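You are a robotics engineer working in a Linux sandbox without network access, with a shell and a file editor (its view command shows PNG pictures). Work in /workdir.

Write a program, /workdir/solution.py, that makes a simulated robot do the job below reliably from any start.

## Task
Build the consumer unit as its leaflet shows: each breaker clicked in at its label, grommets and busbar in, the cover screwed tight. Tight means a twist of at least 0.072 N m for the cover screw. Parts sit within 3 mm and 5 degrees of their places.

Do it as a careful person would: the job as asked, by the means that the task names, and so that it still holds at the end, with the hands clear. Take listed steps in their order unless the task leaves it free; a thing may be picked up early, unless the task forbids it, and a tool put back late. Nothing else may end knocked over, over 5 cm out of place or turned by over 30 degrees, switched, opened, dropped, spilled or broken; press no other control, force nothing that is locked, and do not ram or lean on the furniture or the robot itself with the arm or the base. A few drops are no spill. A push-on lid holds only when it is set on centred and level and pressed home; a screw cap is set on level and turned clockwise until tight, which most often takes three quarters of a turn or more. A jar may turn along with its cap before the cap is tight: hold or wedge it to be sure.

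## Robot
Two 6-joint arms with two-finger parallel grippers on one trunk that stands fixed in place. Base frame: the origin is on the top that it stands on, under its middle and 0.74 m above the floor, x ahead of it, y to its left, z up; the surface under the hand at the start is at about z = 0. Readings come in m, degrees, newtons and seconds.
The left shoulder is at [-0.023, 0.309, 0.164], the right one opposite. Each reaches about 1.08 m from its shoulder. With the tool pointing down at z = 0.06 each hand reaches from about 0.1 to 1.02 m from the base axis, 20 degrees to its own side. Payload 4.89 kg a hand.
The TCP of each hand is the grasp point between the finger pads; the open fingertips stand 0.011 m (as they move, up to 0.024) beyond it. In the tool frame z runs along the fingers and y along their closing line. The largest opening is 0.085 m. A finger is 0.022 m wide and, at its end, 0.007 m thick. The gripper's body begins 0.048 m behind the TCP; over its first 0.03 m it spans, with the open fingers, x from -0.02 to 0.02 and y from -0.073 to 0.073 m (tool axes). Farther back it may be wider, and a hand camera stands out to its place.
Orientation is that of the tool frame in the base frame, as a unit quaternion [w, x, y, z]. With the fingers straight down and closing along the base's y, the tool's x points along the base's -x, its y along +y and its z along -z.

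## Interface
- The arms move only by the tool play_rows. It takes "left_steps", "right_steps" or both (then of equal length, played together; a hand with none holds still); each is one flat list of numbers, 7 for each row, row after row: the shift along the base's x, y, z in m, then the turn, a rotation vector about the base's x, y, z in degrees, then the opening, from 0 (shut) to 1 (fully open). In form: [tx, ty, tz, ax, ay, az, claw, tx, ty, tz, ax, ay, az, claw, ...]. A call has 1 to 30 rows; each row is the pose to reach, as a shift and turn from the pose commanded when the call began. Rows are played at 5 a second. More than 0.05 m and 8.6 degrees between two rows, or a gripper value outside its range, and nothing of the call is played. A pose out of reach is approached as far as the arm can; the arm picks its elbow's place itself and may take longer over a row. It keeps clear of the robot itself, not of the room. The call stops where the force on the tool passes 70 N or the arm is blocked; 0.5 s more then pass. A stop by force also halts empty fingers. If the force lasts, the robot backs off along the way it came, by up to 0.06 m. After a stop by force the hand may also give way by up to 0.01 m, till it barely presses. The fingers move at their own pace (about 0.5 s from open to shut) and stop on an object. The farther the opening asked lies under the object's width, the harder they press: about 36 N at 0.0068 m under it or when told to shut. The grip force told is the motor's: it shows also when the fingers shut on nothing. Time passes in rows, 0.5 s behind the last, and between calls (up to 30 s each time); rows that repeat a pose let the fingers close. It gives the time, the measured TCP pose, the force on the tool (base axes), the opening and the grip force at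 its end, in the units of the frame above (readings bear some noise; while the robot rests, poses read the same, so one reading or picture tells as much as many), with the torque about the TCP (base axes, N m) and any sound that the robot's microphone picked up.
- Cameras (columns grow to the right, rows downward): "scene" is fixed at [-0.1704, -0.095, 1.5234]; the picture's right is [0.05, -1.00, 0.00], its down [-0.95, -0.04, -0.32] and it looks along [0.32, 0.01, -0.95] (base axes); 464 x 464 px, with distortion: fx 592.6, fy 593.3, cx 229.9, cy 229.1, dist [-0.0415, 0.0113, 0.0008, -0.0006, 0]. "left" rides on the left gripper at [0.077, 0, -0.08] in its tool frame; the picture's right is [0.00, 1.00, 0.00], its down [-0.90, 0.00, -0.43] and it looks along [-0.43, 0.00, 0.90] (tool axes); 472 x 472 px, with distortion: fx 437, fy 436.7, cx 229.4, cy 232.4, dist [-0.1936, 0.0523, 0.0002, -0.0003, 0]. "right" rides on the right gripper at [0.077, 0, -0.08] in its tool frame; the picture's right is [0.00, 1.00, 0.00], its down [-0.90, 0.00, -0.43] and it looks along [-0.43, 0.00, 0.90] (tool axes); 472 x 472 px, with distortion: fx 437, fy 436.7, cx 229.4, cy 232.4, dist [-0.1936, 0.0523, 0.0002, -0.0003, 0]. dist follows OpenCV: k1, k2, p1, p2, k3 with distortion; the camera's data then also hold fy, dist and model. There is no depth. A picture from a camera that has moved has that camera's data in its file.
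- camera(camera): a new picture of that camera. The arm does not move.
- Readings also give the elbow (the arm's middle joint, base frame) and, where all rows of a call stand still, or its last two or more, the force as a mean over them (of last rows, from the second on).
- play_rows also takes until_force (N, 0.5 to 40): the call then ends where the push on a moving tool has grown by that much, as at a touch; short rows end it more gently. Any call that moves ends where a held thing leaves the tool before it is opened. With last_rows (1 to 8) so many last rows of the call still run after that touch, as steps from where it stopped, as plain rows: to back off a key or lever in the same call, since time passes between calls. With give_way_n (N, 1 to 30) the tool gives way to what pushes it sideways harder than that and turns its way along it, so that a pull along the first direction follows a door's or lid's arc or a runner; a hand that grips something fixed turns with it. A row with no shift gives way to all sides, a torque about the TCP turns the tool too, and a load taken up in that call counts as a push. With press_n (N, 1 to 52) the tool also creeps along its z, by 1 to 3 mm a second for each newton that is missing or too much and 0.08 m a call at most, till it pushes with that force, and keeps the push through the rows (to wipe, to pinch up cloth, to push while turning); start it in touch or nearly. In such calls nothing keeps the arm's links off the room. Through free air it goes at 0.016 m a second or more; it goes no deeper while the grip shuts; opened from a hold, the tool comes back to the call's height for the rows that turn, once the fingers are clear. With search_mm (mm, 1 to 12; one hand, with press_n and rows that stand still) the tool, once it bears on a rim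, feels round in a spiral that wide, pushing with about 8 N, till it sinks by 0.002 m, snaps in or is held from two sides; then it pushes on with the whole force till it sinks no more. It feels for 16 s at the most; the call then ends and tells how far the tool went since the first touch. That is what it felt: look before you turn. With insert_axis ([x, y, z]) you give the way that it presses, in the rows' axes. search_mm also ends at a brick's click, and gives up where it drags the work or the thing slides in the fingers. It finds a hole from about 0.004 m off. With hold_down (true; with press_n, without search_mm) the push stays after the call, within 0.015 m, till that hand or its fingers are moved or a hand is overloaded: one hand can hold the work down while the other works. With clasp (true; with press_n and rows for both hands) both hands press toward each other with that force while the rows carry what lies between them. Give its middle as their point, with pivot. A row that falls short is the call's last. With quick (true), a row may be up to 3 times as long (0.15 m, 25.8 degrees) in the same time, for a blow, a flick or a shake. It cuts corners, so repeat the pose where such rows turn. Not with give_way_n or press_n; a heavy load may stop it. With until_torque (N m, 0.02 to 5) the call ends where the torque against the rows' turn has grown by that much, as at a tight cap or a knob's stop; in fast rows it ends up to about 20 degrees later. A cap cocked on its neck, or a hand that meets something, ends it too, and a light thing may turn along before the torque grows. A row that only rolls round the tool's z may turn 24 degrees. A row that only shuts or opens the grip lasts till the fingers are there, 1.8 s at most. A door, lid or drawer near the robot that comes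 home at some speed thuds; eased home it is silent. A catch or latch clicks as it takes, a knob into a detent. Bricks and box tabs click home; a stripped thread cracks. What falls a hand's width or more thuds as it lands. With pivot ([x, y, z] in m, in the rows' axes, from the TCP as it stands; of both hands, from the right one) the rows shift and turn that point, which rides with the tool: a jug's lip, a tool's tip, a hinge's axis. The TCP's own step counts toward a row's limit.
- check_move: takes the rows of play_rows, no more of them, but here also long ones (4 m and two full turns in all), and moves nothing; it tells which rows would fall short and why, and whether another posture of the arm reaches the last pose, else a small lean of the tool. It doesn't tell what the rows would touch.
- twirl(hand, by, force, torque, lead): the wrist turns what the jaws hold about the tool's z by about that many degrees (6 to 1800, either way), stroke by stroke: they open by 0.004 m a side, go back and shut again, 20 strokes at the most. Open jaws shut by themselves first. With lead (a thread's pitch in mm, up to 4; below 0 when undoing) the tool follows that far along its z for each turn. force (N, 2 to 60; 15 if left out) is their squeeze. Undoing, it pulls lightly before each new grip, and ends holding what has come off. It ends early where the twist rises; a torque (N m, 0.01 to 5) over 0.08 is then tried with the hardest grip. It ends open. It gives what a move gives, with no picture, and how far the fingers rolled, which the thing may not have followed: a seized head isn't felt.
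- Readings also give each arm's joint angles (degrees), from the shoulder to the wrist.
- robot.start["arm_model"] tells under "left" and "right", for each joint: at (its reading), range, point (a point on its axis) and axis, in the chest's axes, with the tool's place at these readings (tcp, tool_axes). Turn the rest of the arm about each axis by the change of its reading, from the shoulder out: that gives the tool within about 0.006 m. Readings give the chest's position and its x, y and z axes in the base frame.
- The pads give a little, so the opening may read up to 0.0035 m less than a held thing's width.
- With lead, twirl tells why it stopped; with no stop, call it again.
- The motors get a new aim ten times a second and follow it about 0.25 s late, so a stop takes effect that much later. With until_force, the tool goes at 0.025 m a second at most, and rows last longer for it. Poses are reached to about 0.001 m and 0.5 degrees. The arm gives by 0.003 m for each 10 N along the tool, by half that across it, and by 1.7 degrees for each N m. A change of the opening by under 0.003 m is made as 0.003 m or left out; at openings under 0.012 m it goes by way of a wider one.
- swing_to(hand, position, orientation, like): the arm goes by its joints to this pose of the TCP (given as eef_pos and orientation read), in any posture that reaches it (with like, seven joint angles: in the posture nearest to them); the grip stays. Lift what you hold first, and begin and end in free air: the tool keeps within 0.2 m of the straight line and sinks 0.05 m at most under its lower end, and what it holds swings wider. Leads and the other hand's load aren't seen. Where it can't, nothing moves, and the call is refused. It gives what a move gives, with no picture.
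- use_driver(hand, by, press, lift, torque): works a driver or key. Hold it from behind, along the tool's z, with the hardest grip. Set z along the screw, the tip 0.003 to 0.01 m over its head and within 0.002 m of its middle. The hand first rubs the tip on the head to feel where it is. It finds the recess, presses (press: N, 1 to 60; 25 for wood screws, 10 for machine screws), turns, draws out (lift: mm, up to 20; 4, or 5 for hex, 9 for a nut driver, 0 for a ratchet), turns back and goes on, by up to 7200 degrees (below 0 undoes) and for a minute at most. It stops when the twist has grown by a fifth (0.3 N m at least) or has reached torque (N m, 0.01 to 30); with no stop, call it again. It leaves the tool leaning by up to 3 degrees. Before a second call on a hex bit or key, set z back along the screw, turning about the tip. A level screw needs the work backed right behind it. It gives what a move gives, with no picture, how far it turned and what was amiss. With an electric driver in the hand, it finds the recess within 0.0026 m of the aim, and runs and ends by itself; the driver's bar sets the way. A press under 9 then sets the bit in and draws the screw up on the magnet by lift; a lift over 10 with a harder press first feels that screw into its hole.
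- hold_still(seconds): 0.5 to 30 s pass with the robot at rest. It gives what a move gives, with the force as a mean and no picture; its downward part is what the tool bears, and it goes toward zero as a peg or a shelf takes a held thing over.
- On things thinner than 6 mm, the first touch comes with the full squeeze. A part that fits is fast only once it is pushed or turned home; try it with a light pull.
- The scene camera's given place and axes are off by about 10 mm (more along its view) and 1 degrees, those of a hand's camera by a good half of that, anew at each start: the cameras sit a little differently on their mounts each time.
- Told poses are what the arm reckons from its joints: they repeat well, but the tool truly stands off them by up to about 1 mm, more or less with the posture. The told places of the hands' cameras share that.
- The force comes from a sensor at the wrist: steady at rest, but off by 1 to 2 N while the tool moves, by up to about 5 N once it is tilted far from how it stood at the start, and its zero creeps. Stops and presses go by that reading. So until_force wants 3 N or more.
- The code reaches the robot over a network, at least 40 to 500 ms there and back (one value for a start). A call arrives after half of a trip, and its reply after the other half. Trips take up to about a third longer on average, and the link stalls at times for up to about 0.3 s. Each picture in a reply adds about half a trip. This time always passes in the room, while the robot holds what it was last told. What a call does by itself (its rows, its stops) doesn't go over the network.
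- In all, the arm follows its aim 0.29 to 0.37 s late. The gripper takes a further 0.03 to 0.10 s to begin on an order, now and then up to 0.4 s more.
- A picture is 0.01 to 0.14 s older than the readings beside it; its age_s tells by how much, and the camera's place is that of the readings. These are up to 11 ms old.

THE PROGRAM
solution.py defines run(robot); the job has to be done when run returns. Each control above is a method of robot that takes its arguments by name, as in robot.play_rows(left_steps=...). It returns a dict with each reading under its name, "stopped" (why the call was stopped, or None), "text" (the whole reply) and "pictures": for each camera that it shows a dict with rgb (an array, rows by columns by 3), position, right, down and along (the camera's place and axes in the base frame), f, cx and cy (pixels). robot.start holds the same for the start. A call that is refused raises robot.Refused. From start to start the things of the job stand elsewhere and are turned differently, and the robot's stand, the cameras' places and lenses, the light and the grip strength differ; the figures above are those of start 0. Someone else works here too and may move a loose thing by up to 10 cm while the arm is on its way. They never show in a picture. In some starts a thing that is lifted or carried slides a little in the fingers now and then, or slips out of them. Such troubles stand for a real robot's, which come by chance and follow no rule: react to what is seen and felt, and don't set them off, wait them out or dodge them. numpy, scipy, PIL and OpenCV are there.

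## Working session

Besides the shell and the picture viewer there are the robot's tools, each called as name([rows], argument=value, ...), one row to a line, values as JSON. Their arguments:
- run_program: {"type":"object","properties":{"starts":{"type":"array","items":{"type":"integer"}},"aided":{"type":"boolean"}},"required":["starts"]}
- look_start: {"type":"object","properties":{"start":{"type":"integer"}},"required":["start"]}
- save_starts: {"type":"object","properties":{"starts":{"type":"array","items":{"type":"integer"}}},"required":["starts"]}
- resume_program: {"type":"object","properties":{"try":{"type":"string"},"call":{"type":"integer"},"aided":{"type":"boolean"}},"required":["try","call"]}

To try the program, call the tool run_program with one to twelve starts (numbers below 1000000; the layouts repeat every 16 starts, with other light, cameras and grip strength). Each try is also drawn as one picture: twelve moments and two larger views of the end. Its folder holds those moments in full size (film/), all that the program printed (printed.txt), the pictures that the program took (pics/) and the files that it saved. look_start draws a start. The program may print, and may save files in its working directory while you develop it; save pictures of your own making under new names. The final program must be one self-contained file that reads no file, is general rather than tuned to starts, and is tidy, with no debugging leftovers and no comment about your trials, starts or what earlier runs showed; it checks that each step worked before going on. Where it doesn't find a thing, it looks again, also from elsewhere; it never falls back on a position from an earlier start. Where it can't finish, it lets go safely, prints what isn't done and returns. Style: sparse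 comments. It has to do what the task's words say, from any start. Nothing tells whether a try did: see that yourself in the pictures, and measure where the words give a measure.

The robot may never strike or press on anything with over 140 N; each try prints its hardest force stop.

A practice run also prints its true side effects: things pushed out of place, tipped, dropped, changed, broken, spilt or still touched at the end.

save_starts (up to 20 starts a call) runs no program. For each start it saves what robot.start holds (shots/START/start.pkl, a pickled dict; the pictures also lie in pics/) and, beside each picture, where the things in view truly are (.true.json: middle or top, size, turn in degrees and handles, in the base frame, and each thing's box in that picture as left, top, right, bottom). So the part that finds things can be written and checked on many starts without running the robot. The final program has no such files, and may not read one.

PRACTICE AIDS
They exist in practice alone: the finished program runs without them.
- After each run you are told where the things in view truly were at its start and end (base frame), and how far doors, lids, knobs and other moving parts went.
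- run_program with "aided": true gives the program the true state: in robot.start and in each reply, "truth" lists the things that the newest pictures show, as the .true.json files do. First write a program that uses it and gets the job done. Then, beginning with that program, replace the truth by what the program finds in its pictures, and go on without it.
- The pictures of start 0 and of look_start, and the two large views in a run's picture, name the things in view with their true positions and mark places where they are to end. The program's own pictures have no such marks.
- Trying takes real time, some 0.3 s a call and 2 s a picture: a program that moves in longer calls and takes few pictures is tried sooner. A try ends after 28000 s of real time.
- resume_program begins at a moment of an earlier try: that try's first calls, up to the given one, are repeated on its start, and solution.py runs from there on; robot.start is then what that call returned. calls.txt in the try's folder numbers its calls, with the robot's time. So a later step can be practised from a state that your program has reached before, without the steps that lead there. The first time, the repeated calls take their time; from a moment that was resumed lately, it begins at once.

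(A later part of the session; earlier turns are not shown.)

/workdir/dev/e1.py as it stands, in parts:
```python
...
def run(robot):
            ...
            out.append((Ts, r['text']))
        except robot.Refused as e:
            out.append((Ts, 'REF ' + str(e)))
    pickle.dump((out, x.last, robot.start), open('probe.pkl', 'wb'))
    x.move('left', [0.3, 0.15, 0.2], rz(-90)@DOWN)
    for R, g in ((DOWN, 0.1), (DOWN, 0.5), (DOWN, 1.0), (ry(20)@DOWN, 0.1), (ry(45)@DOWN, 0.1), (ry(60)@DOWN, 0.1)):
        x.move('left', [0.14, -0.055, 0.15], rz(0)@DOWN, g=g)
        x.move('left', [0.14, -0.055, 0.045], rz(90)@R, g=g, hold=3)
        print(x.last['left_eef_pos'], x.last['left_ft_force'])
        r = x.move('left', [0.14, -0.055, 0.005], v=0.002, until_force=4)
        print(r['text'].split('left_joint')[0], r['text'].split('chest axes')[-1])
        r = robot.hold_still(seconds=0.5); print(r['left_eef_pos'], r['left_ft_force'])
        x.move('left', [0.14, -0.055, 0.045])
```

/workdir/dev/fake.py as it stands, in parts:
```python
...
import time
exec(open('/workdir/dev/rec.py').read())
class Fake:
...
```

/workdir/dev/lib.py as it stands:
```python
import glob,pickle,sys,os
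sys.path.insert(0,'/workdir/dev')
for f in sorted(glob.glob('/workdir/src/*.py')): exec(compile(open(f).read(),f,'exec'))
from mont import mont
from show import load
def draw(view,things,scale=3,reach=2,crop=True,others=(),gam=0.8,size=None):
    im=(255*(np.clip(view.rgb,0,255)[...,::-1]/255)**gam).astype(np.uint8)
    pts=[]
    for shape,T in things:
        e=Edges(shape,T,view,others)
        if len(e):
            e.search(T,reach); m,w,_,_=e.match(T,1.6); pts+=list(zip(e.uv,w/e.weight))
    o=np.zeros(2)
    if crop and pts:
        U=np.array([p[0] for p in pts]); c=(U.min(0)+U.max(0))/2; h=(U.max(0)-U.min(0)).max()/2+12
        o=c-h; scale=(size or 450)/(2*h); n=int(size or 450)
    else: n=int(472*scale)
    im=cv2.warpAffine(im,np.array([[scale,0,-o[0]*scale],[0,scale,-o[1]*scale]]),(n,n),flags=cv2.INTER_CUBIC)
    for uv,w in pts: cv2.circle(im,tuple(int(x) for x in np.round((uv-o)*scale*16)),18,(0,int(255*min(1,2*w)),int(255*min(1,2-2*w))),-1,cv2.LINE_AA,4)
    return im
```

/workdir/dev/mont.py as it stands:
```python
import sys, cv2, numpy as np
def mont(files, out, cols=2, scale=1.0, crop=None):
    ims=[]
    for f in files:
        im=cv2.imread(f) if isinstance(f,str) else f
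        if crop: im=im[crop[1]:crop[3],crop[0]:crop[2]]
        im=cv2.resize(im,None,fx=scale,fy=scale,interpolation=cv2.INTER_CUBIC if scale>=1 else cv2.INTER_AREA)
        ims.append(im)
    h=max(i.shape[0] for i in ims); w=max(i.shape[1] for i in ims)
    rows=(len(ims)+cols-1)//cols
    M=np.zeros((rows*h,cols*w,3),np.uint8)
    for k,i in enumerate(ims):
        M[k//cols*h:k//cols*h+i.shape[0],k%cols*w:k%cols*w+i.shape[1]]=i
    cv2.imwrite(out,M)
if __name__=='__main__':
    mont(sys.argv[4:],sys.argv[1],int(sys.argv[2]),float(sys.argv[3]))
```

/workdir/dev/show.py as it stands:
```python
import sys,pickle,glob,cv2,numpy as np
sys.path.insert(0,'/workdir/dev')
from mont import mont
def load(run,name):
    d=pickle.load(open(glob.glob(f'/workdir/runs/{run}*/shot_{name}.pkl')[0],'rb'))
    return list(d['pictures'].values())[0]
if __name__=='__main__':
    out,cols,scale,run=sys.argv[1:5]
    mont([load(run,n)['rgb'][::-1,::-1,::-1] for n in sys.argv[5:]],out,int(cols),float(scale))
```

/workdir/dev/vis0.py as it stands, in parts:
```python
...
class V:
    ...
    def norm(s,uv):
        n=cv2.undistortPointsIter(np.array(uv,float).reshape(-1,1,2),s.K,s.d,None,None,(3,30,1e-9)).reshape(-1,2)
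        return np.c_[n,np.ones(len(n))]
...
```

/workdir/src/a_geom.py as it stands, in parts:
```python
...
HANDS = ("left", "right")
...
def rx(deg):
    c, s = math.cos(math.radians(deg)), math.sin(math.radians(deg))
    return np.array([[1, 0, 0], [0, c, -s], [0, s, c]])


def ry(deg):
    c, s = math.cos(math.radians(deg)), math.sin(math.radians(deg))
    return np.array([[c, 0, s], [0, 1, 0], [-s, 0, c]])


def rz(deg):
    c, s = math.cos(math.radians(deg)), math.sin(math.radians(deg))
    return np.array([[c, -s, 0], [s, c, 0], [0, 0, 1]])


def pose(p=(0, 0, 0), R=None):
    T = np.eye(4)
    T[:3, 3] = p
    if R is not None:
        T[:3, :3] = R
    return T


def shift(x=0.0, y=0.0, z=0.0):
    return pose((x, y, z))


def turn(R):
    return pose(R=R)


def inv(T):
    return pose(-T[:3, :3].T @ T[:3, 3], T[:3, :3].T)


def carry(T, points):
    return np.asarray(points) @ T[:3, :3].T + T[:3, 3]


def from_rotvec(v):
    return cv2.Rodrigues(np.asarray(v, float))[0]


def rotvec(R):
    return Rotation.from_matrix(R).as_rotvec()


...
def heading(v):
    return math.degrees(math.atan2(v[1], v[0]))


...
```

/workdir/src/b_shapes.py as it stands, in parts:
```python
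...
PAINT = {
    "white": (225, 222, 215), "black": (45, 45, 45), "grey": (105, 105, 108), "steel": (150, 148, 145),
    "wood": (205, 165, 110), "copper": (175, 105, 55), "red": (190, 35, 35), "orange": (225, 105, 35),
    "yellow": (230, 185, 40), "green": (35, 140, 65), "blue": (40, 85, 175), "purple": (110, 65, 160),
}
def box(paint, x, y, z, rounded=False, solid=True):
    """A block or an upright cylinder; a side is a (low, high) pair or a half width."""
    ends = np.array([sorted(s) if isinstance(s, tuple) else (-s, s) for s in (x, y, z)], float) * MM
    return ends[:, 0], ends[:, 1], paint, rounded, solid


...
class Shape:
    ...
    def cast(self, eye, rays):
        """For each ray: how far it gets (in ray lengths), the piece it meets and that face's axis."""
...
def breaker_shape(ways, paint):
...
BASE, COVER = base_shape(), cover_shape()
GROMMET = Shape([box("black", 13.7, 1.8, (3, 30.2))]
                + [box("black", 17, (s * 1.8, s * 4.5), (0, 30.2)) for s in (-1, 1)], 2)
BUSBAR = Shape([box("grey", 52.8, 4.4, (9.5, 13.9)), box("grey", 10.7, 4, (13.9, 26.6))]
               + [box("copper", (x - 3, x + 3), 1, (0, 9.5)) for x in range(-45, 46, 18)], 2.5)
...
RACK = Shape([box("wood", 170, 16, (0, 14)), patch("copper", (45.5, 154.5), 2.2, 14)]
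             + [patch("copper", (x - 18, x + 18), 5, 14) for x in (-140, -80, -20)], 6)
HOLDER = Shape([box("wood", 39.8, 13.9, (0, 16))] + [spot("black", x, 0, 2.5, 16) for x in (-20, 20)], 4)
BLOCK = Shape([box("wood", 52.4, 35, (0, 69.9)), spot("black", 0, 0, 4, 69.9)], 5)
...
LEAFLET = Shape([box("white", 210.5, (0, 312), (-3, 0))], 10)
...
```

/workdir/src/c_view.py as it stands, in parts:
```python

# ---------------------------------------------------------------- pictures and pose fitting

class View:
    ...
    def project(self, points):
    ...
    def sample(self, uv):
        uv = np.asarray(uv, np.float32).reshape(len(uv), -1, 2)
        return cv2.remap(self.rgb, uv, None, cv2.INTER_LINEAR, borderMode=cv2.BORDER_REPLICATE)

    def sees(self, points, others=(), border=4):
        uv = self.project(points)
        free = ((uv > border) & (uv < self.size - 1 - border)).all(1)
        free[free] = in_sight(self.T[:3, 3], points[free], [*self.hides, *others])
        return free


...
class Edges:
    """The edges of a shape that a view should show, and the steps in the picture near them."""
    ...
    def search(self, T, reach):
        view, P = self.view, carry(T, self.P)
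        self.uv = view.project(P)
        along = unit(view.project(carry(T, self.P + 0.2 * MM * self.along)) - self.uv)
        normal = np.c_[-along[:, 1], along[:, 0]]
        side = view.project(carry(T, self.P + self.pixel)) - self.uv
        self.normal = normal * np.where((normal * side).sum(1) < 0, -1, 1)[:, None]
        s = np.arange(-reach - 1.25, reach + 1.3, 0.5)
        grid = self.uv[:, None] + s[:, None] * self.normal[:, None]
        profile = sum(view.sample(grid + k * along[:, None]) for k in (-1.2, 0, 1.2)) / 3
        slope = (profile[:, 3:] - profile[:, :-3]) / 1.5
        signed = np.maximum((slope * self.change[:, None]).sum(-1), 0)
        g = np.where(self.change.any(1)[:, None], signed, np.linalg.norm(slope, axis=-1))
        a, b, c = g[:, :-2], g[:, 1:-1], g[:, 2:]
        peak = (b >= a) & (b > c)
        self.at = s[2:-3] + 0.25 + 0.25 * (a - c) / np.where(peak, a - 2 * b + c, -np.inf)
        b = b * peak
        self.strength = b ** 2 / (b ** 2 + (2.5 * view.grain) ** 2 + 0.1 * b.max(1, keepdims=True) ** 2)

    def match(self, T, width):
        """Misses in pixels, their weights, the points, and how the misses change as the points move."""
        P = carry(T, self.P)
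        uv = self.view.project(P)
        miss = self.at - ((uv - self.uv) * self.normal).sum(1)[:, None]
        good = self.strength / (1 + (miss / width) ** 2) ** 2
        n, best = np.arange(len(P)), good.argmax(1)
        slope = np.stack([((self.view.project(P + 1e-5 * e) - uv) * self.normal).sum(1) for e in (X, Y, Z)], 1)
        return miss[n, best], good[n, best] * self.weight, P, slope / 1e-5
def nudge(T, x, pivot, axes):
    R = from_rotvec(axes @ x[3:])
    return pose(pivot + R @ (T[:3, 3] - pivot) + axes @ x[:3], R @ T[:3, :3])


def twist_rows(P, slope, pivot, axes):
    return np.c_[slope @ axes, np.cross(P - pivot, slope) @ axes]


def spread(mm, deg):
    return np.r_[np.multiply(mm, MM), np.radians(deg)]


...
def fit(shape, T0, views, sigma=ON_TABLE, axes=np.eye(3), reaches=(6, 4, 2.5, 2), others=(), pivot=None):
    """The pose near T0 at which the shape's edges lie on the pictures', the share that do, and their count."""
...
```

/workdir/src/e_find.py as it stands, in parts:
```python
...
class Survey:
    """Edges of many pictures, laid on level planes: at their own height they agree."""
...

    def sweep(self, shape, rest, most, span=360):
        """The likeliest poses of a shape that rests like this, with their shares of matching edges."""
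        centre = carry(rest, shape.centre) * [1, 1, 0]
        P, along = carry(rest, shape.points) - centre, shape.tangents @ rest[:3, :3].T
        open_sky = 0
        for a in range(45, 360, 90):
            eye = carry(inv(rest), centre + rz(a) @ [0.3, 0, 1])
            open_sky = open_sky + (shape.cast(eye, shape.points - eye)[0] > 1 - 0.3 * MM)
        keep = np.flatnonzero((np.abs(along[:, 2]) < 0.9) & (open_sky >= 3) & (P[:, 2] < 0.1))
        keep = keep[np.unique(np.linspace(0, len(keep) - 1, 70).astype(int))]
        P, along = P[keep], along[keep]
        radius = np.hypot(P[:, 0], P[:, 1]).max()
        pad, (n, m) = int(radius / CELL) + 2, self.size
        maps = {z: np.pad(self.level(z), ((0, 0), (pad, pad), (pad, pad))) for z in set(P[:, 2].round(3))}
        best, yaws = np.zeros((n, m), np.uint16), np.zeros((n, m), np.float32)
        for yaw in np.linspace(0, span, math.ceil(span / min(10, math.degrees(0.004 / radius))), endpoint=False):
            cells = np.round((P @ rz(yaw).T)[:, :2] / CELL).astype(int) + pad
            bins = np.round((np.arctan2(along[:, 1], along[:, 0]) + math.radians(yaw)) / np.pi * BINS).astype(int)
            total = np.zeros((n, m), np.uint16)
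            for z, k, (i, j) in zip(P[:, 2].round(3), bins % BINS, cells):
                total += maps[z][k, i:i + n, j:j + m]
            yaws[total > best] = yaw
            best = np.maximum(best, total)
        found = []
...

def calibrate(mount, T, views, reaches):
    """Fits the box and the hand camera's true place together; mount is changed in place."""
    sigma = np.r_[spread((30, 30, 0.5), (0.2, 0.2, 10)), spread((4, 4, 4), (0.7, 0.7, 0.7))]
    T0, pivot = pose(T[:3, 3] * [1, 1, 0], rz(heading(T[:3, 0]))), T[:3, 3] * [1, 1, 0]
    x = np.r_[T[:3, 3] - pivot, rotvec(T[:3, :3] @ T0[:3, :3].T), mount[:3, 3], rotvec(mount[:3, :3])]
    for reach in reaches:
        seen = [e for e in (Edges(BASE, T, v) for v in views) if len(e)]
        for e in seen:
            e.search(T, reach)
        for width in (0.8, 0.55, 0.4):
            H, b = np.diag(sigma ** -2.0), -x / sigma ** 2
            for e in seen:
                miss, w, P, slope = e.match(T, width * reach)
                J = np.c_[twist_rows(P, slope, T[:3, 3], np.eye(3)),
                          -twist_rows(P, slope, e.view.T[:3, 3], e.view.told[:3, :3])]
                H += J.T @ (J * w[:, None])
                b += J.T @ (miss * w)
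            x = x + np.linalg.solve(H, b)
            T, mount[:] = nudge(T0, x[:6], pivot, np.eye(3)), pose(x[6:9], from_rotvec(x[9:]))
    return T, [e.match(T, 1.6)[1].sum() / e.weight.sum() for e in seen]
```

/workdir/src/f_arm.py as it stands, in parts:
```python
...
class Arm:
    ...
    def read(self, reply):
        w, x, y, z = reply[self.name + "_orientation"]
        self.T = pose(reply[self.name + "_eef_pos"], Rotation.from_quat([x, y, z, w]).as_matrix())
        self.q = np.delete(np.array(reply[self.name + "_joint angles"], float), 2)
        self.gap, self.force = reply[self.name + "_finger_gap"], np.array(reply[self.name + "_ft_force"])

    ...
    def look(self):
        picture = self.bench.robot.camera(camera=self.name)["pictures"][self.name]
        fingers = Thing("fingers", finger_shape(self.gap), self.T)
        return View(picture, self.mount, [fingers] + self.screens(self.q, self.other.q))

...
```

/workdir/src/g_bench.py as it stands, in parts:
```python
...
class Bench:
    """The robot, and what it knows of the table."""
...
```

```bash
cd /workdir; python3 - <<'E'
s=open('src/e_find.py').read()
s=s.replace("def sweep(self, shape, rest, most, span=360):","def sweep(self, shape, rest, most, span=180):")
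s=s.replace("for yaw in np.linspace(0, span, math.ceil(span / min(10, math.degrees(0.004 / radius))), endpoint=False):",
"for yaw in np.linspace(-span, span, math.ceil(2 * span / min(10, math.degrees(0.004 / radius))) + 1):")
i=s.index("def calibrate")
s=s[:i]+'''ROUGH = spread((20, 20, 10), (0.8, 0.8, 5))


def spot_box(view, around, reach, rest, span):
    """Where one picture, taken at its word, has the box."""
    guesses = Survey([view], around[:2] - reach - 0.15, around[:2] + reach + 0.15).sweep(BASE, rest, 3, span)
    fits = [fit(BASE, T @ turn(rz(a)), [view], ROUGH, reaches=(8, 6, 4, 3, 2, 2)) for _, T in guesses for a in (0, 180)]
    return max(fits, key=lambda f: f[1] * f[2] ** 0.3)


def calibrate(mount, T, views):
    """Fits the box and the hand camera's true place together; mount is changed in place."""
    mount[:] = np.eye(4)
    pinned = []
    for view in views:
        place, score, _ = spot_box(view, T[:3, 3], 0.02, turn(rz(heading(T[:3, 0]))), 2)
        if score > 0.5:
            pinned.append((place, Edges(BASE, place, view).pin(place)))
    if len(pinned) < 3:
        return T, 0.0
    yaw = heading(sum(place[:3, 0] for place, _ in pinned))
    pinned = [e for place, e in pinned if place[:3, 0] @ rz(yaw)[:, 0] > 0]
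    T = T0 = pose(T[:3, 3] * [1, 1, 0], rz(yaw))
    x, sigma = np.zeros(12), np.r_[spread((30, 30, 0.5), (0.2, 0.2, 10)), spread((5, 5, 9), (0.6, 0.6, 0.6))]
    for reach in (100, 20, 4, 3, 2):
        seen = pinned if reach > 10 else [Edges(BASE, T, v).search(T, reach) for v in views]
        for width in (0.8, 0.55, 0.4):
            H, b = np.diag(sigma ** -2.0), -x / sigma ** 2
            for e in seen:
                miss, w, P, slope = e.match(T, width * reach)
                J = np.c_[twist_rows(P, slope, T[:3, 3], np.eye(3)),
                          -twist_rows(P, slope, e.view.T[:3, 3], e.view.told[:3, :3])]
                H += J.T @ (J * w[:, None])
                b += J.T @ (miss * w)
            x = x + np.linalg.solve(H, b)
            T, mount[:] = nudge(T0, x[:6], T0[:3, 3], np.eye(3)), pose(x[6:9], from_rotvec(x[9:]))
    return T, sorted(e.match(T, 1.6)[1].sum() / max(e.weight.sum(), 1) for e in seen)[1]
'''
open('src/e_find.py','w').write(s)
s=open('src/c_view.py').read()
s=s.replace('''0.1 * b.max(1, keepdims=True) ** 2)
''','''0.1 * b.max(1, keepdims=True) ** 2)
        return self

    def pin(self, T):
        """Keeps only the steps that lie on the edges in this pose."""
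        self.search(T, 2)
        miss, good, _, _ = self.match(T, 1.6)
        self.at, self.strength = miss[:, None], (good / self.weight)[:, None]
        return self
''')
open('src/c_view.py','w').write(s)
E
cat > dev/replay.py <<'E'
from lib import *
import time
exec(open('/workdir/dev/rec.py').read())
def records(d):
    out=[]; f=open(glob.glob(f'/workdir/runs/{d}/rec.pkl')[0],'rb')
    while True:
        try: out.append(pickle.load(f))
        except EOFError: return out
def decode(r):
    r=dict(r)
    if r.get('pictures'): r['pictures']={k:dict(p,rgb=cv2.imdecode(p['rgb'],1)) for k,p in r['pictures'].items()}
    return r
class End(BaseException): pass
class Replay:
    class Refused(Exception): pass
    def __init__(s,d,n0=0): s.rec=records(d); s.start=decode(s.rec[0][2]); s.n=s.n0=n0; s.clock=0; s.truth=None
    def __getattr__(s,name):
        if name.startswith('__'): raise AttributeError(name)
        def call(**kw):
            s.n+=1
            if s.n-s.n0>=len(s.rec): raise End('record ended')
            n,k,r=s.rec[s.n-s.n0]
            if n!=name: raise End(f'call {s.n}: {name} but recorded {n}')
            if 'refused' in r: raise s.Refused(r['refused'])
            s.truth=r.get('truth') or s.truth
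            return decode(r)
        return call
def views_of(d,mounts=None):
    """all hand pictures of a run, with hides"""
    R=Replay(d); b=Bench(R); out=[]
    for k,(n,kw,r) in enumerate(R.rec):
        if n=='camera':
            a=b.arms[HANDS.index(kw['camera'])]; R.n=k-1; v=a.look(); v.arm=a; v.call=k; v.tool=a.T; v.gap=a.gap; out.append(v)
        elif 'left_eef_pos' in r:
            for a in b.arms: a.read(r)
    return b,out
E
cat > dev/t_cal.py <<'E'
from replay import *
for s in map(int,sys.argv[1:]):
    b,vs=views_of(f'00[78]_start{s}'); t=time.time()
    T,sc,n=spot_box(vs[0],np.array([.35,0,0]),0.1,pose(),180); o=f'{s} first {sc:.2f} {n:.0f} yaw {heading(T[:3,0]):.0f}'
    for a in b.arms:
        own=[v for v in vs if v.arm is a][:6 if a.name=='left' else 5]
        T,sc=calibrate(a.mount,T,own); a.box=T
        o+=f' | {sc:.2f} {np.round(T[:3,3]*1000,1)} {heading(T[:3,0]):.2f} {np.round(a.mount[:3,3]*1000,1)} {np.round(np.degrees(rotvec(a.mount[:3,:3])),2)}'
    print(o,'%.1f'%(time.time()-t),flush=True)
    pickle.dump([(a.mount,a.box) for a in b.arms],open(f'/workdir/dev/cal_{s}.pkl','wb'))
E
cd dev; export OMP_NUM_THREADS=1 OPENBLAS_NUM_THREADS=1; python3 t_cal.py 0 1 2 3 4 5 6 7 > /tmp/a & python3 t_cal.py 8 9 10 11 12 13 14 15 > /tmp/b; wait; cat /tmp/a /tmp/b
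```

```text
0 first 0.84 545 yaw -90 | 0.79 [353.8 -14.    0.7] -90.09 [ 2.1 -0.8 -3.9] [-0.14  0.33 -0.15] | 0.75 [ 3.558e+02 -1.590e+01 -3.000e-01] -90.05 [-0.1 -2.7  1.5] [ 0.22  0.35 -0.12] 7.8
1 first 0.83 574 yaw -90 | 0.76 [ 3.566e+02 -1.600e+01  1.000e-01] -90.47 [ 0.8 -1.   3.1] [-0.16 -0.07  0.58] | 0.76 [ 3.542e+02 -1.400e+01  1.000e-01] -90.47 [-2.5  5.8  3.6] [0.27 0.17 0.13] 8.2
2 first 0.84 637 yaw -90 | 0.80 [ 3.541e+02 -1.460e+01  2.000e-01] -89.92 [ 2.2 -3.5 -4.6] [-0.    0.74  0.27] | 0.76 [354.9 -15.6  -0.4] -89.97 [-3.7  1.6  3.5] [0.31 0.53 0.14] 8.2
3 first 0.79 619 yaw -90 | 0.74 [3.547e+02 3.300e+01 3.000e-01] -89.61 [  3.2  -2.1 -15.2] [-0.34 -0.11 -0.26] | 0.74 [ 3.552e+02  3.400e+01 -2.000e-01] -89.41 [-8.   2.4  3.1] [ 0.21  0.21 -0.04] 8.1
4 first 0.80 576 yaw -90 | 0.76 [355.7 -14.3   1.2] -90.11 [-3.6  5.7 -2.4] [-0.04  0.2  -0.05] | 0.78 [356.1 -14.7   0.5] -89.96 [-0.8 -2.  -0.3] [-0.02  0.2  -0.33] 8.2
5 first 0.82 511 yaw -90 | 0.73 [ 3.544e+02 -1.520e+01 -2.000e-01] -89.90 [-0.9  0.7 -2.5] [ 0.57  0.22 -0.05] | 0.75 [356. -15.   0.] -89.71 [ 3.  -5.9  1.7] [ 0.64  0.37 -0.38] 8.2
6 first 0.83 502 yaw -90 | 0.80 [355.4 -15.2   0.7] -89.77 [6.6 4.6 4.2] [-0.53 -0.39 -0.53] | 0.74 [ 3.545e+02 -1.550e+01 -1.000e-01] -89.79 [ 5.   5.4 10.5] [-0.79  0.37 -0.  ] 8.6
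7 first 0.81 556 yaw -90 | 0.76 [ 3.544e+02 -1.440e+01  3.000e-01] -89.85 [-6.9 -2.3 -6.4] [0.04 0.03 0.31] | 0.76 [ 3.547e+02 -1.520e+01  1.000e-01] -89.90 [-3.6 -2.9  0.6] [-0.21  0.47 -0.03] 7.9
8 first 0.83 535 yaw -89 | 0.74 [354.1  35.8   0.9] -89.84 [ 3.1 -0.2  2.9] [-0.02  0.39  0.48] | 0.76 [354.8  34.2  -0.5] -89.73 [4.4 1.7 5.8] [ 0.08 -0.02 -0.64] 8.1
9 first 0.84 533 yaw -89 | 0.76 [ 3.558e+02  3.360e+01 -1.000e-01] -89.88 [-0.2 -0.1  4. ] [-0.4  -0.49  0.29] | 0.76 [355.5  33.4   0.5] -89.53 [-6.3 -2.7 16.2] [-0.08 -0.02 -0.53] 8.0
10 first 0.85 584 yaw -90 | 0.79 [ 3.555e+02 -1.420e+01 -2.000e-01] -90.09 [ 4.8 -2.5 -8.2] [ 0.08  0.7  -0.2 ] | 0.75 [ 3.552e+02 -1.370e+01  3.000e-01] -89.47 [ 1.2 -1.  -0.3] [ 0.02 -0.12 -0.41] 8.0
11 first 0.83 499 yaw -90 | 0.78 [357.  -15.    0.8] -89.65 [4.5 1.5 8.2] [-0.16 -0.35  0.  ] | 0.78 [356.3 -15.    1.1] -89.67 [ 4.8 -8.   3.5] [ 0.49  0.08 -0.13] 8.1
12 first 0.86 637 yaw -89 | 0.80 [355.6 -13.4   0.9] -89.99 [-2.2  0.9 -5.8] [0.23 0.43 0.78] | 0.76 [ 3.551e+02 -1.470e+01  2.000e-01] -90.10 [1.2 5.1 3.4] [-0.16 -0.09  0.1 ] 8.3
13 first 0.85 578 yaw -90 | 0.80 [354.8 -15.2   0.8] -89.73 [-6.6  7.3  3.1] [-0.42 -0.09 -0.23] | 0.77 [ 3.55e+02 -1.58e+01  1.00e-01] -89.73 [-1.6 -0.7  3.4] [ 0.17  0.37 -0.09] 8.2
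14 first 0.75 309 yaw -90 | 0.75 [ 354.5 -215.4    0.8] -89.95 [ 1.5  1.1 -5. ] [ 0.05 -0.27 -0.01] | 0.73 [ 3.554e+02 -2.150e+02  2.000e-01] -89.91 [ 3.3  6.6 -5.4] [-0.23  0.11  0.12] 8.3
15 first 0.84 545 yaw -90 | 0.75 [353.4 -14.3   0.4] -89.85 [-4.6 -1.1 -4.6] [ 0.94 -0.02 -0.55] | 0.72 [355.2 -14.3  -0.4] -89.63 [ 0.5 -6.6  3.2] [-0.23  0.62 -0.52] 8.0
```

```bash
cd /workdir; cat >> src/c_view.py <<'E'


def tones(shape, T, views, others=()):
    """The colour that each paint of the shape shows, and what lies around it, per picture."""
    found = []
    for view in views:
        uv = view.project(carry(T, shape.corners))
        low, high = np.maximum(uv.min(0) - 8, 2), np.minimum(uv.max(0) + 8, view.size - 3)
        if (high - low < 10).any():
            continue
        step = max(1, math.sqrt((high - low).prod() / 3000))
        uv = np.stack(np.meshgrid(*(np.arange(a, b, step) for a, b in zip(low, high))), -1).reshape(-1, 2)
        eye, rays = view.T[:3, 3], view.rays(uv)
        depth, piece, _ = shape.cast(carry(inv(T), eye), rays @ T[:3, :3])
        depth = np.where(piece < 0, np.linalg.norm(carry(T, shape.centre) - eye), depth)
        clear = view.sees(eye + rays * depth[:, None], others)
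        colours, paint = view.sample(uv)[:, 0], np.where(piece < 0, -1, shape.paint[piece])
        names = [*PAINT, "around"]
        found.append({names[k]: np.median(colours[clear & (paint == k)], 0) + 1
                      for k in set(paint) if (clear & (paint == k)).sum() * step ** 2 >= 25})
    return found


def contrast(seen, a, b):
    """The log ratio of two paints' colours; None where no picture shows both."""
    ratios = [np.log(t[a] / t[b]) for t in seen if a in t and b in t]
    return np.median(ratios, 0) if ratios else None
E
cat > dev/t_det.py <<'E'
from replay import *
import json
def truth(s):
    seen={}
    for f in glob.glob(f'/workdir/shots/{s}/pics/*.true.json'):
        for t in json.load(open(f))['things']: seen[(t['name'],tuple(t.get('centre',[])))]=t
    return [t for t in seen.values() if 'centre' in t and 'way bar' not in t['name'] and 'shaft' not in t['name']]
def setup(s):
    b,vs=views_of(f'00[78]_start{s}')
    for a,(m,T) in zip(b.arms,pickle.load(open(f'/workdir/dev/cal_{s}.pkl','rb'))): a.mount[:]=m; a.box=T
    return b,vs
def resting(shape,R,lift=0.0):
    return pose((0,0,lift-(shape.corners@R[2]).min()),R)
if __name__=='__main__':
  for s in map(int,sys.argv[1:]):
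    b,vs=setup(s); t=time.time(); y0=b.arms[0].box[1,3]
    S=Survey(vs,(-0.06,y0-0.58),(0.7,y0+0.58)); tr=truth(s)
    B1,B2=breaker_shape(1,None),breaker_shape(2,None); I=np.eye(3)
    for name,sh,rest,n in [('leaf',LEAFLET,pose((0,0,.005),rx(55)),3),('cover',COVER,shift(z=.006),3),('rack',RACK,pose(),3),('holder',HOLDER,pose(),3),('block',BLOCK,pose(),3),
        ('B1',B1,pose(),10),('B2',B2,pose(),4),('B2ly',B2,resting(B2,ry(90)),4),('grom',GROMMET,pose(),8),('bus',BUSBAR,pose(),4),('busly',BUSBAR,resting(BUSBAR,rx(90)),4)]:
        t=time.time(); f=S.sweep(sh,rest,n); t1=time.time()-t; o=[]
        for sc,T in f:
            T,s2,c=fit(sh,T,vs,reaches=(5,3,2,2)); m=carry(T,sh.centre); k=min(tr,key=lambda q:np.linalg.norm(q['centre']-m)); d=np.linalg.norm(k['centre']-m)
            o.append(f"{sc:.2f}/{s2:.2f} "+(f"{k['name'][:6]}{d*1000:.0f}" if d<0.012 else f"({m[0]:.2f},{m[1]:.2f})"))
        print(s,name,'%.1f %.1f'%(t1,time.time()-t-t1),' | '.join(o),flush=True)
E
cd dev; export OMP_NUM_THREADS=1 OPENBLAS_NUM_THREADS=1; python3 t_det.py 0 2 > /tmp/a & python3 t_det.py 8 13 > /tmp/b; wait; cat /tmp/a /tmp/b
```

```text
0 leaf 6.0 0.4 0.53/0.63 consum6 | 0.48/0.63 consum11 | 0.47/0.37 (0.41,0.08)
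0 cover 0.7 0.8 0.66/0.67 consum3 | 0.53/0.53 (0.38,0.29) | 0.52/0.52 (0.38,0.28)
0 rack 0.8 0.7 0.66/0.59 (0.21,0.08) | 0.56/0.52 (0.21,0.09) | 0.52/0.50 (0.21,0.07)
0 holder 0.1 0.3 0.62/0.70 (0.21,0.33) | 0.41/0.35 (0.21,0.18) | 0.40/0.36 (0.21,0.20)
0 block 0.5 0.2 0.49/0.64 (0.49,-0.27) | 0.45/0.24 (0.01,0.07) | 0.43/0.30 (0.01,0.05)
0 B1 0.9 0.8 0.59/0.73 blanki1 | 0.50/0.69 socket6 | 0.50/0.73 fan br6 | 0.49/0.56 hob br6 | 0.49/0.74 oven b6 | 0.48/0.69 lighti6 | 0.47/0.20 (-0.01,0.02) | 0.45/0.34 (0.00,0.03) | 0.43/0.26 (0.02,0.02) | 0.43/0.23 (-0.01,0.03)
0 B2 0.1 0.2 0.36/0.43 blanki9 | 0.35/0.32 (0.02,-0.00) | 0.35/0.19 (-0.01,0.05) | 0.35/0.29 (0.02,0.02)
0 B2ly 0.5 0.4 0.64/0.53 earth 6 | 0.52/0.62 main s4 | 0.42/0.28 (0.02,0.04) | 0.40/0.26 (0.01,0.00)
0 grom 0.6 0.3 0.74/0.36 (0.05,0.01) | 0.71/0.00 (-0.01,-0.03) | 0.68/0.65 (-0.02,0.04) | 0.68/0.32 (0.05,0.02) | 0.67/0.33 (0.05,-0.01) | 0.66/0.00 (0.03,0.01) | 0.64/0.00 (0.01,0.01) | 0.63/0.33 (0.05,0.03)
0 bus 0.2 0.7 0.57/0.48 (0.20,0.15) | 0.57/0.48 (0.20,0.16) | 0.56/0.44 (0.21,-0.02) | 0.55/0.51 (0.51,-0.06)
0 busly 0.2 0.2 0.42/0.19 (0.05,0.05) | 0.41/0.17 (0.05,0.03) | 0.40/0.48 (0.00,0.02) | 0.39/0.24 (0.06,0.03)
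2 leaf 5.9 0.6 0.42/0.47 (0.14,0.16) | 0.41/0.70 consum7 | 0.41/0.34 (0.37,0.18)
2 cover 0.9 0.8 0.69/0.75 consum2 | 0.56/0.62 consum6 | 0.52/0.60 (0.36,0.30)
2 rack 0.8 0.7 0.66/0.69 (0.21,0.08) | 0.58/0.63 (0.21,0.09) | 0.54/0.62 (0.21,0.07)
2 holder 0.1 0.3 0.62/0.79 (0.21,0.33) | 0.42/0.44 (0.21,-0.05) | 0.42/0.44 (0.30,0.29)
2 block 0.6 0.2 0.51/0.74 (0.51,-0.29) | 0.39/0.20 (0.01,-0.00) | 0.36/0.30 (0.01,0.05)
2 B1 0.9 0.8 0.60/0.76 blanki1 | 0.58/0.70 oven b5 | 0.54/0.76 fan br5 | 0.54/0.72 socket5 | 0.54/0.71 hob br6 | 0.53/0.70 lighti5 | 0.45/0.16 (-0.02,0.04) | 0.44/0.30 (0.01,0.02) | 0.42/0.18 (0.05,-0.00) | 0.42/0.26 (-0.01,0.03)
2 B2 0.1 0.2 0.40/0.53 blanki9 | 0.35/0.20 (0.02,0.01) | 0.35/0.22 (0.02,-0.01) | 0.34/0.45 socket10
2 B2ly 0.5 0.3 0.70/0.68 earth 5 | 0.58/0.70 main s5 | 0.42/0.40 (0.01,0.01) | 0.40/0.29 (0.02,0.00)
2 grom 0.4 0.2 0.65/0.48 (-0.00,0.04) | 0.64/0.66 (-0.02,0.04) | 0.63/0.35 (0.05,-0.00) | 0.61/0.00 (-0.01,-0.03) | 0.61/0.00 (0.01,0.01) | 0.61/0.00 (-0.00,-0.04) | 0.60/0.30 (0.05,0.01) | 0.60/0.00 (0.01,-0.04)
2 bus 0.1 0.7 0.56/0.48 (0.21,-0.02) | 0.55/0.50 (0.22,0.20) | 0.54/0.40 (0.22,-0.04) | 0.53/0.38 (0.22,-0.02)
2 busly 0.2 0.7 0.41/0.43 (0.21,-0.02) | 0.40/0.36 (0.06,-0.39) | 0.39/0.35 (0.21,-0.01) | 0.39/0.33 (0.21,0.01)
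8 leaf 6.5 0.4 0.46/0.67 (0.60,0.16) | 0.45/0.68 (0.59,0.15) | 0.40/0.39 (0.42,0.17)
8 cover 0.8 0.8 0.62/0.67 consum2 | 0.49/0.51 (0.37,0.29) | 0.47/0.54 (0.38,0.33)
8 rack 0.9 0.7 0.69/0.72 (0.21,0.13) | 0.56/0.64 (0.21,0.14) | 0.54/0.64 (0.21,0.12)
8 holder 0.1 0.4 0.57/0.70 (0.21,0.38) | 0.41/0.41 (0.31,0.26) | 0.40/0.34 (0.21,0.23)
8 block 0.6 0.3 0.46/0.62 (0.52,-0.22) | 0.33/0.39 (0.50,-0.22) | 0.32/0.19 (0.01,-0.00)
8 B1 0.9 0.9 0.56/0.66 blanki1 | 0.51/0.66 lighti5 | 0.50/0.23 (0.01,-0.03) | 0.50/0.59 fan br5 | 0.50/0.66 socket5 | 0.47/0.64 hob br6 | 0.47/0.60 oven b5 | 0.46/0.26 (-0.00,-0.03) | 0.37/0.18 (0.02,-0.03) | 0.37/0.42 (0.53,0.16)
8 B2 0.1 0.4 0.36/0.41 blanki8 | 0.33/0.28 (0.01,-0.02) | 0.33/0.41 lighti10 | 0.33/0.27 (0.01,0.00)
8 B2ly 1.2 0.6 0.65/0.63 main s5 | 0.58/0.60 earth 5 | 0.39/0.24 (0.02,0.02) | 0.39/0.45 (0.21,-0.06)
8 grom 0.4 0.3 0.71/0.29 (0.05,-0.02) | 0.65/0.46 (-0.00,-0.04) | 0.63/0.27 (0.05,-0.00) | 0.62/0.27 (0.05,-0.03) | 0.58/0.18 (0.09,0.38) | 0.58/0.35 (0.67,-0.30) | 0.58/0.39 (-0.02,-0.04) | 0.58/0.00 (-0.03,-0.01)
8 bus 0.1 0.7 0.55/0.50 (0.20,0.19) | 0.53/0.51 (0.20,0.21) | 0.53/0.42 (0.22,0.25) | 0.53/0.41 (0.21,0.03)
8 busly 0.2 0.7 0.40/0.34 (0.21,0.03) | 0.39/0.56 comb b1 | 0.39/0.44 (0.33,0.30) | 0.39/0.00 (-0.00,-0.00)
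13 leaf 6.1 0.4 0.48/0.74 consum7 | 0.45/0.71 consum11 | 0.44/0.39 (0.43,0.01)
13 cover 0.8 0.5 0.55/0.74 consum1 | 0.44/0.55 (0.39,0.36) | 0.44/0.57 (0.40,0.36)
13 rack 0.8 0.6 0.64/0.67 (0.21,0.08) | 0.54/0.62 (0.21,0.09) | 0.51/0.58 (0.21,0.14)
13 holder 0.1 0.2 0.61/0.68 (0.21,0.32) | 0.42/0.39 (0.21,0.18) | 0.41/0.61 (-0.01,0.02)
13 block 0.5 0.2 0.47/0.68 (0.49,-0.27) | 0.39/0.23 (0.01,-0.00) | 0.39/0.29 (0.01,0.05)
13 B1 0.8 0.9 0.60/0.70 blanki1 | 0.56/0.65 oven b5 | 0.54/0.68 socket5 | 0.52/0.64 lighti5 | 0.52/0.73 hob br5 | 0.46/0.63 fan br5 | 0.44/0.00 (-0.01,0.02) | 0.44/0.33 (0.01,0.02) | 0.41/0.15 (0.06,0.36) | 0.40/0.28 (0.02,-0.02)
13 B2 0.1 0.2 0.37/0.38 blanki7 | 0.36/0.51 blanki9 | 0.35/0.26 (0.02,-0.02) | 0.34/0.30 (0.01,0.03)
13 B2ly 0.5 0.4 0.70/0.66 main s4 | 0.59/0.71 earth 3 | 0.41/0.39 (0.29,-0.42) | 0.41/0.45 (0.15,-0.16)
13 grom 0.5 0.2 0.72/0.00 (-0.01,0.00) | 0.72/0.00 (0.01,0.00) | 0.71/0.00 (-0.02,0.00) | 0.70/0.47 (0.03,0.00) | 0.70/0.54 (-0.01,0.04) | 0.67/0.00 (0.02,0.00) | 0.66/0.47 (-0.00,-0.04) | 0.64/0.71 (-0.02,0.04)
13 bus 0.2 0.7 0.58/0.51 (0.52,0.14) | 0.58/0.45 (0.22,-0.00) | 0.58/0.46 (0.22,0.01) | 0.58/0.48 (0.52,0.15)
13 busly 0.1 0.3 0.41/0.31 (-0.00,0.04) | 0.41/0.44 (0.52,0.16) | 0.40/0.27 (0.02,0.04) | 0.40/0.35 (0.01,0.00)
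```

```bash
cd /workdir/dev; cat > t_v.py <<'E'
from t_det import *
ims=[]
for s in (0,8,13):
    b,vs=setup(s)
    for k in (7,8,11,12): ims.append(vs[k].rgb.astype(np.uint8)[...,::-1])
mont(ims,'/workdir/v/a.png',4,1)
E
python3 t_v.py
```

```text
(no output)
```

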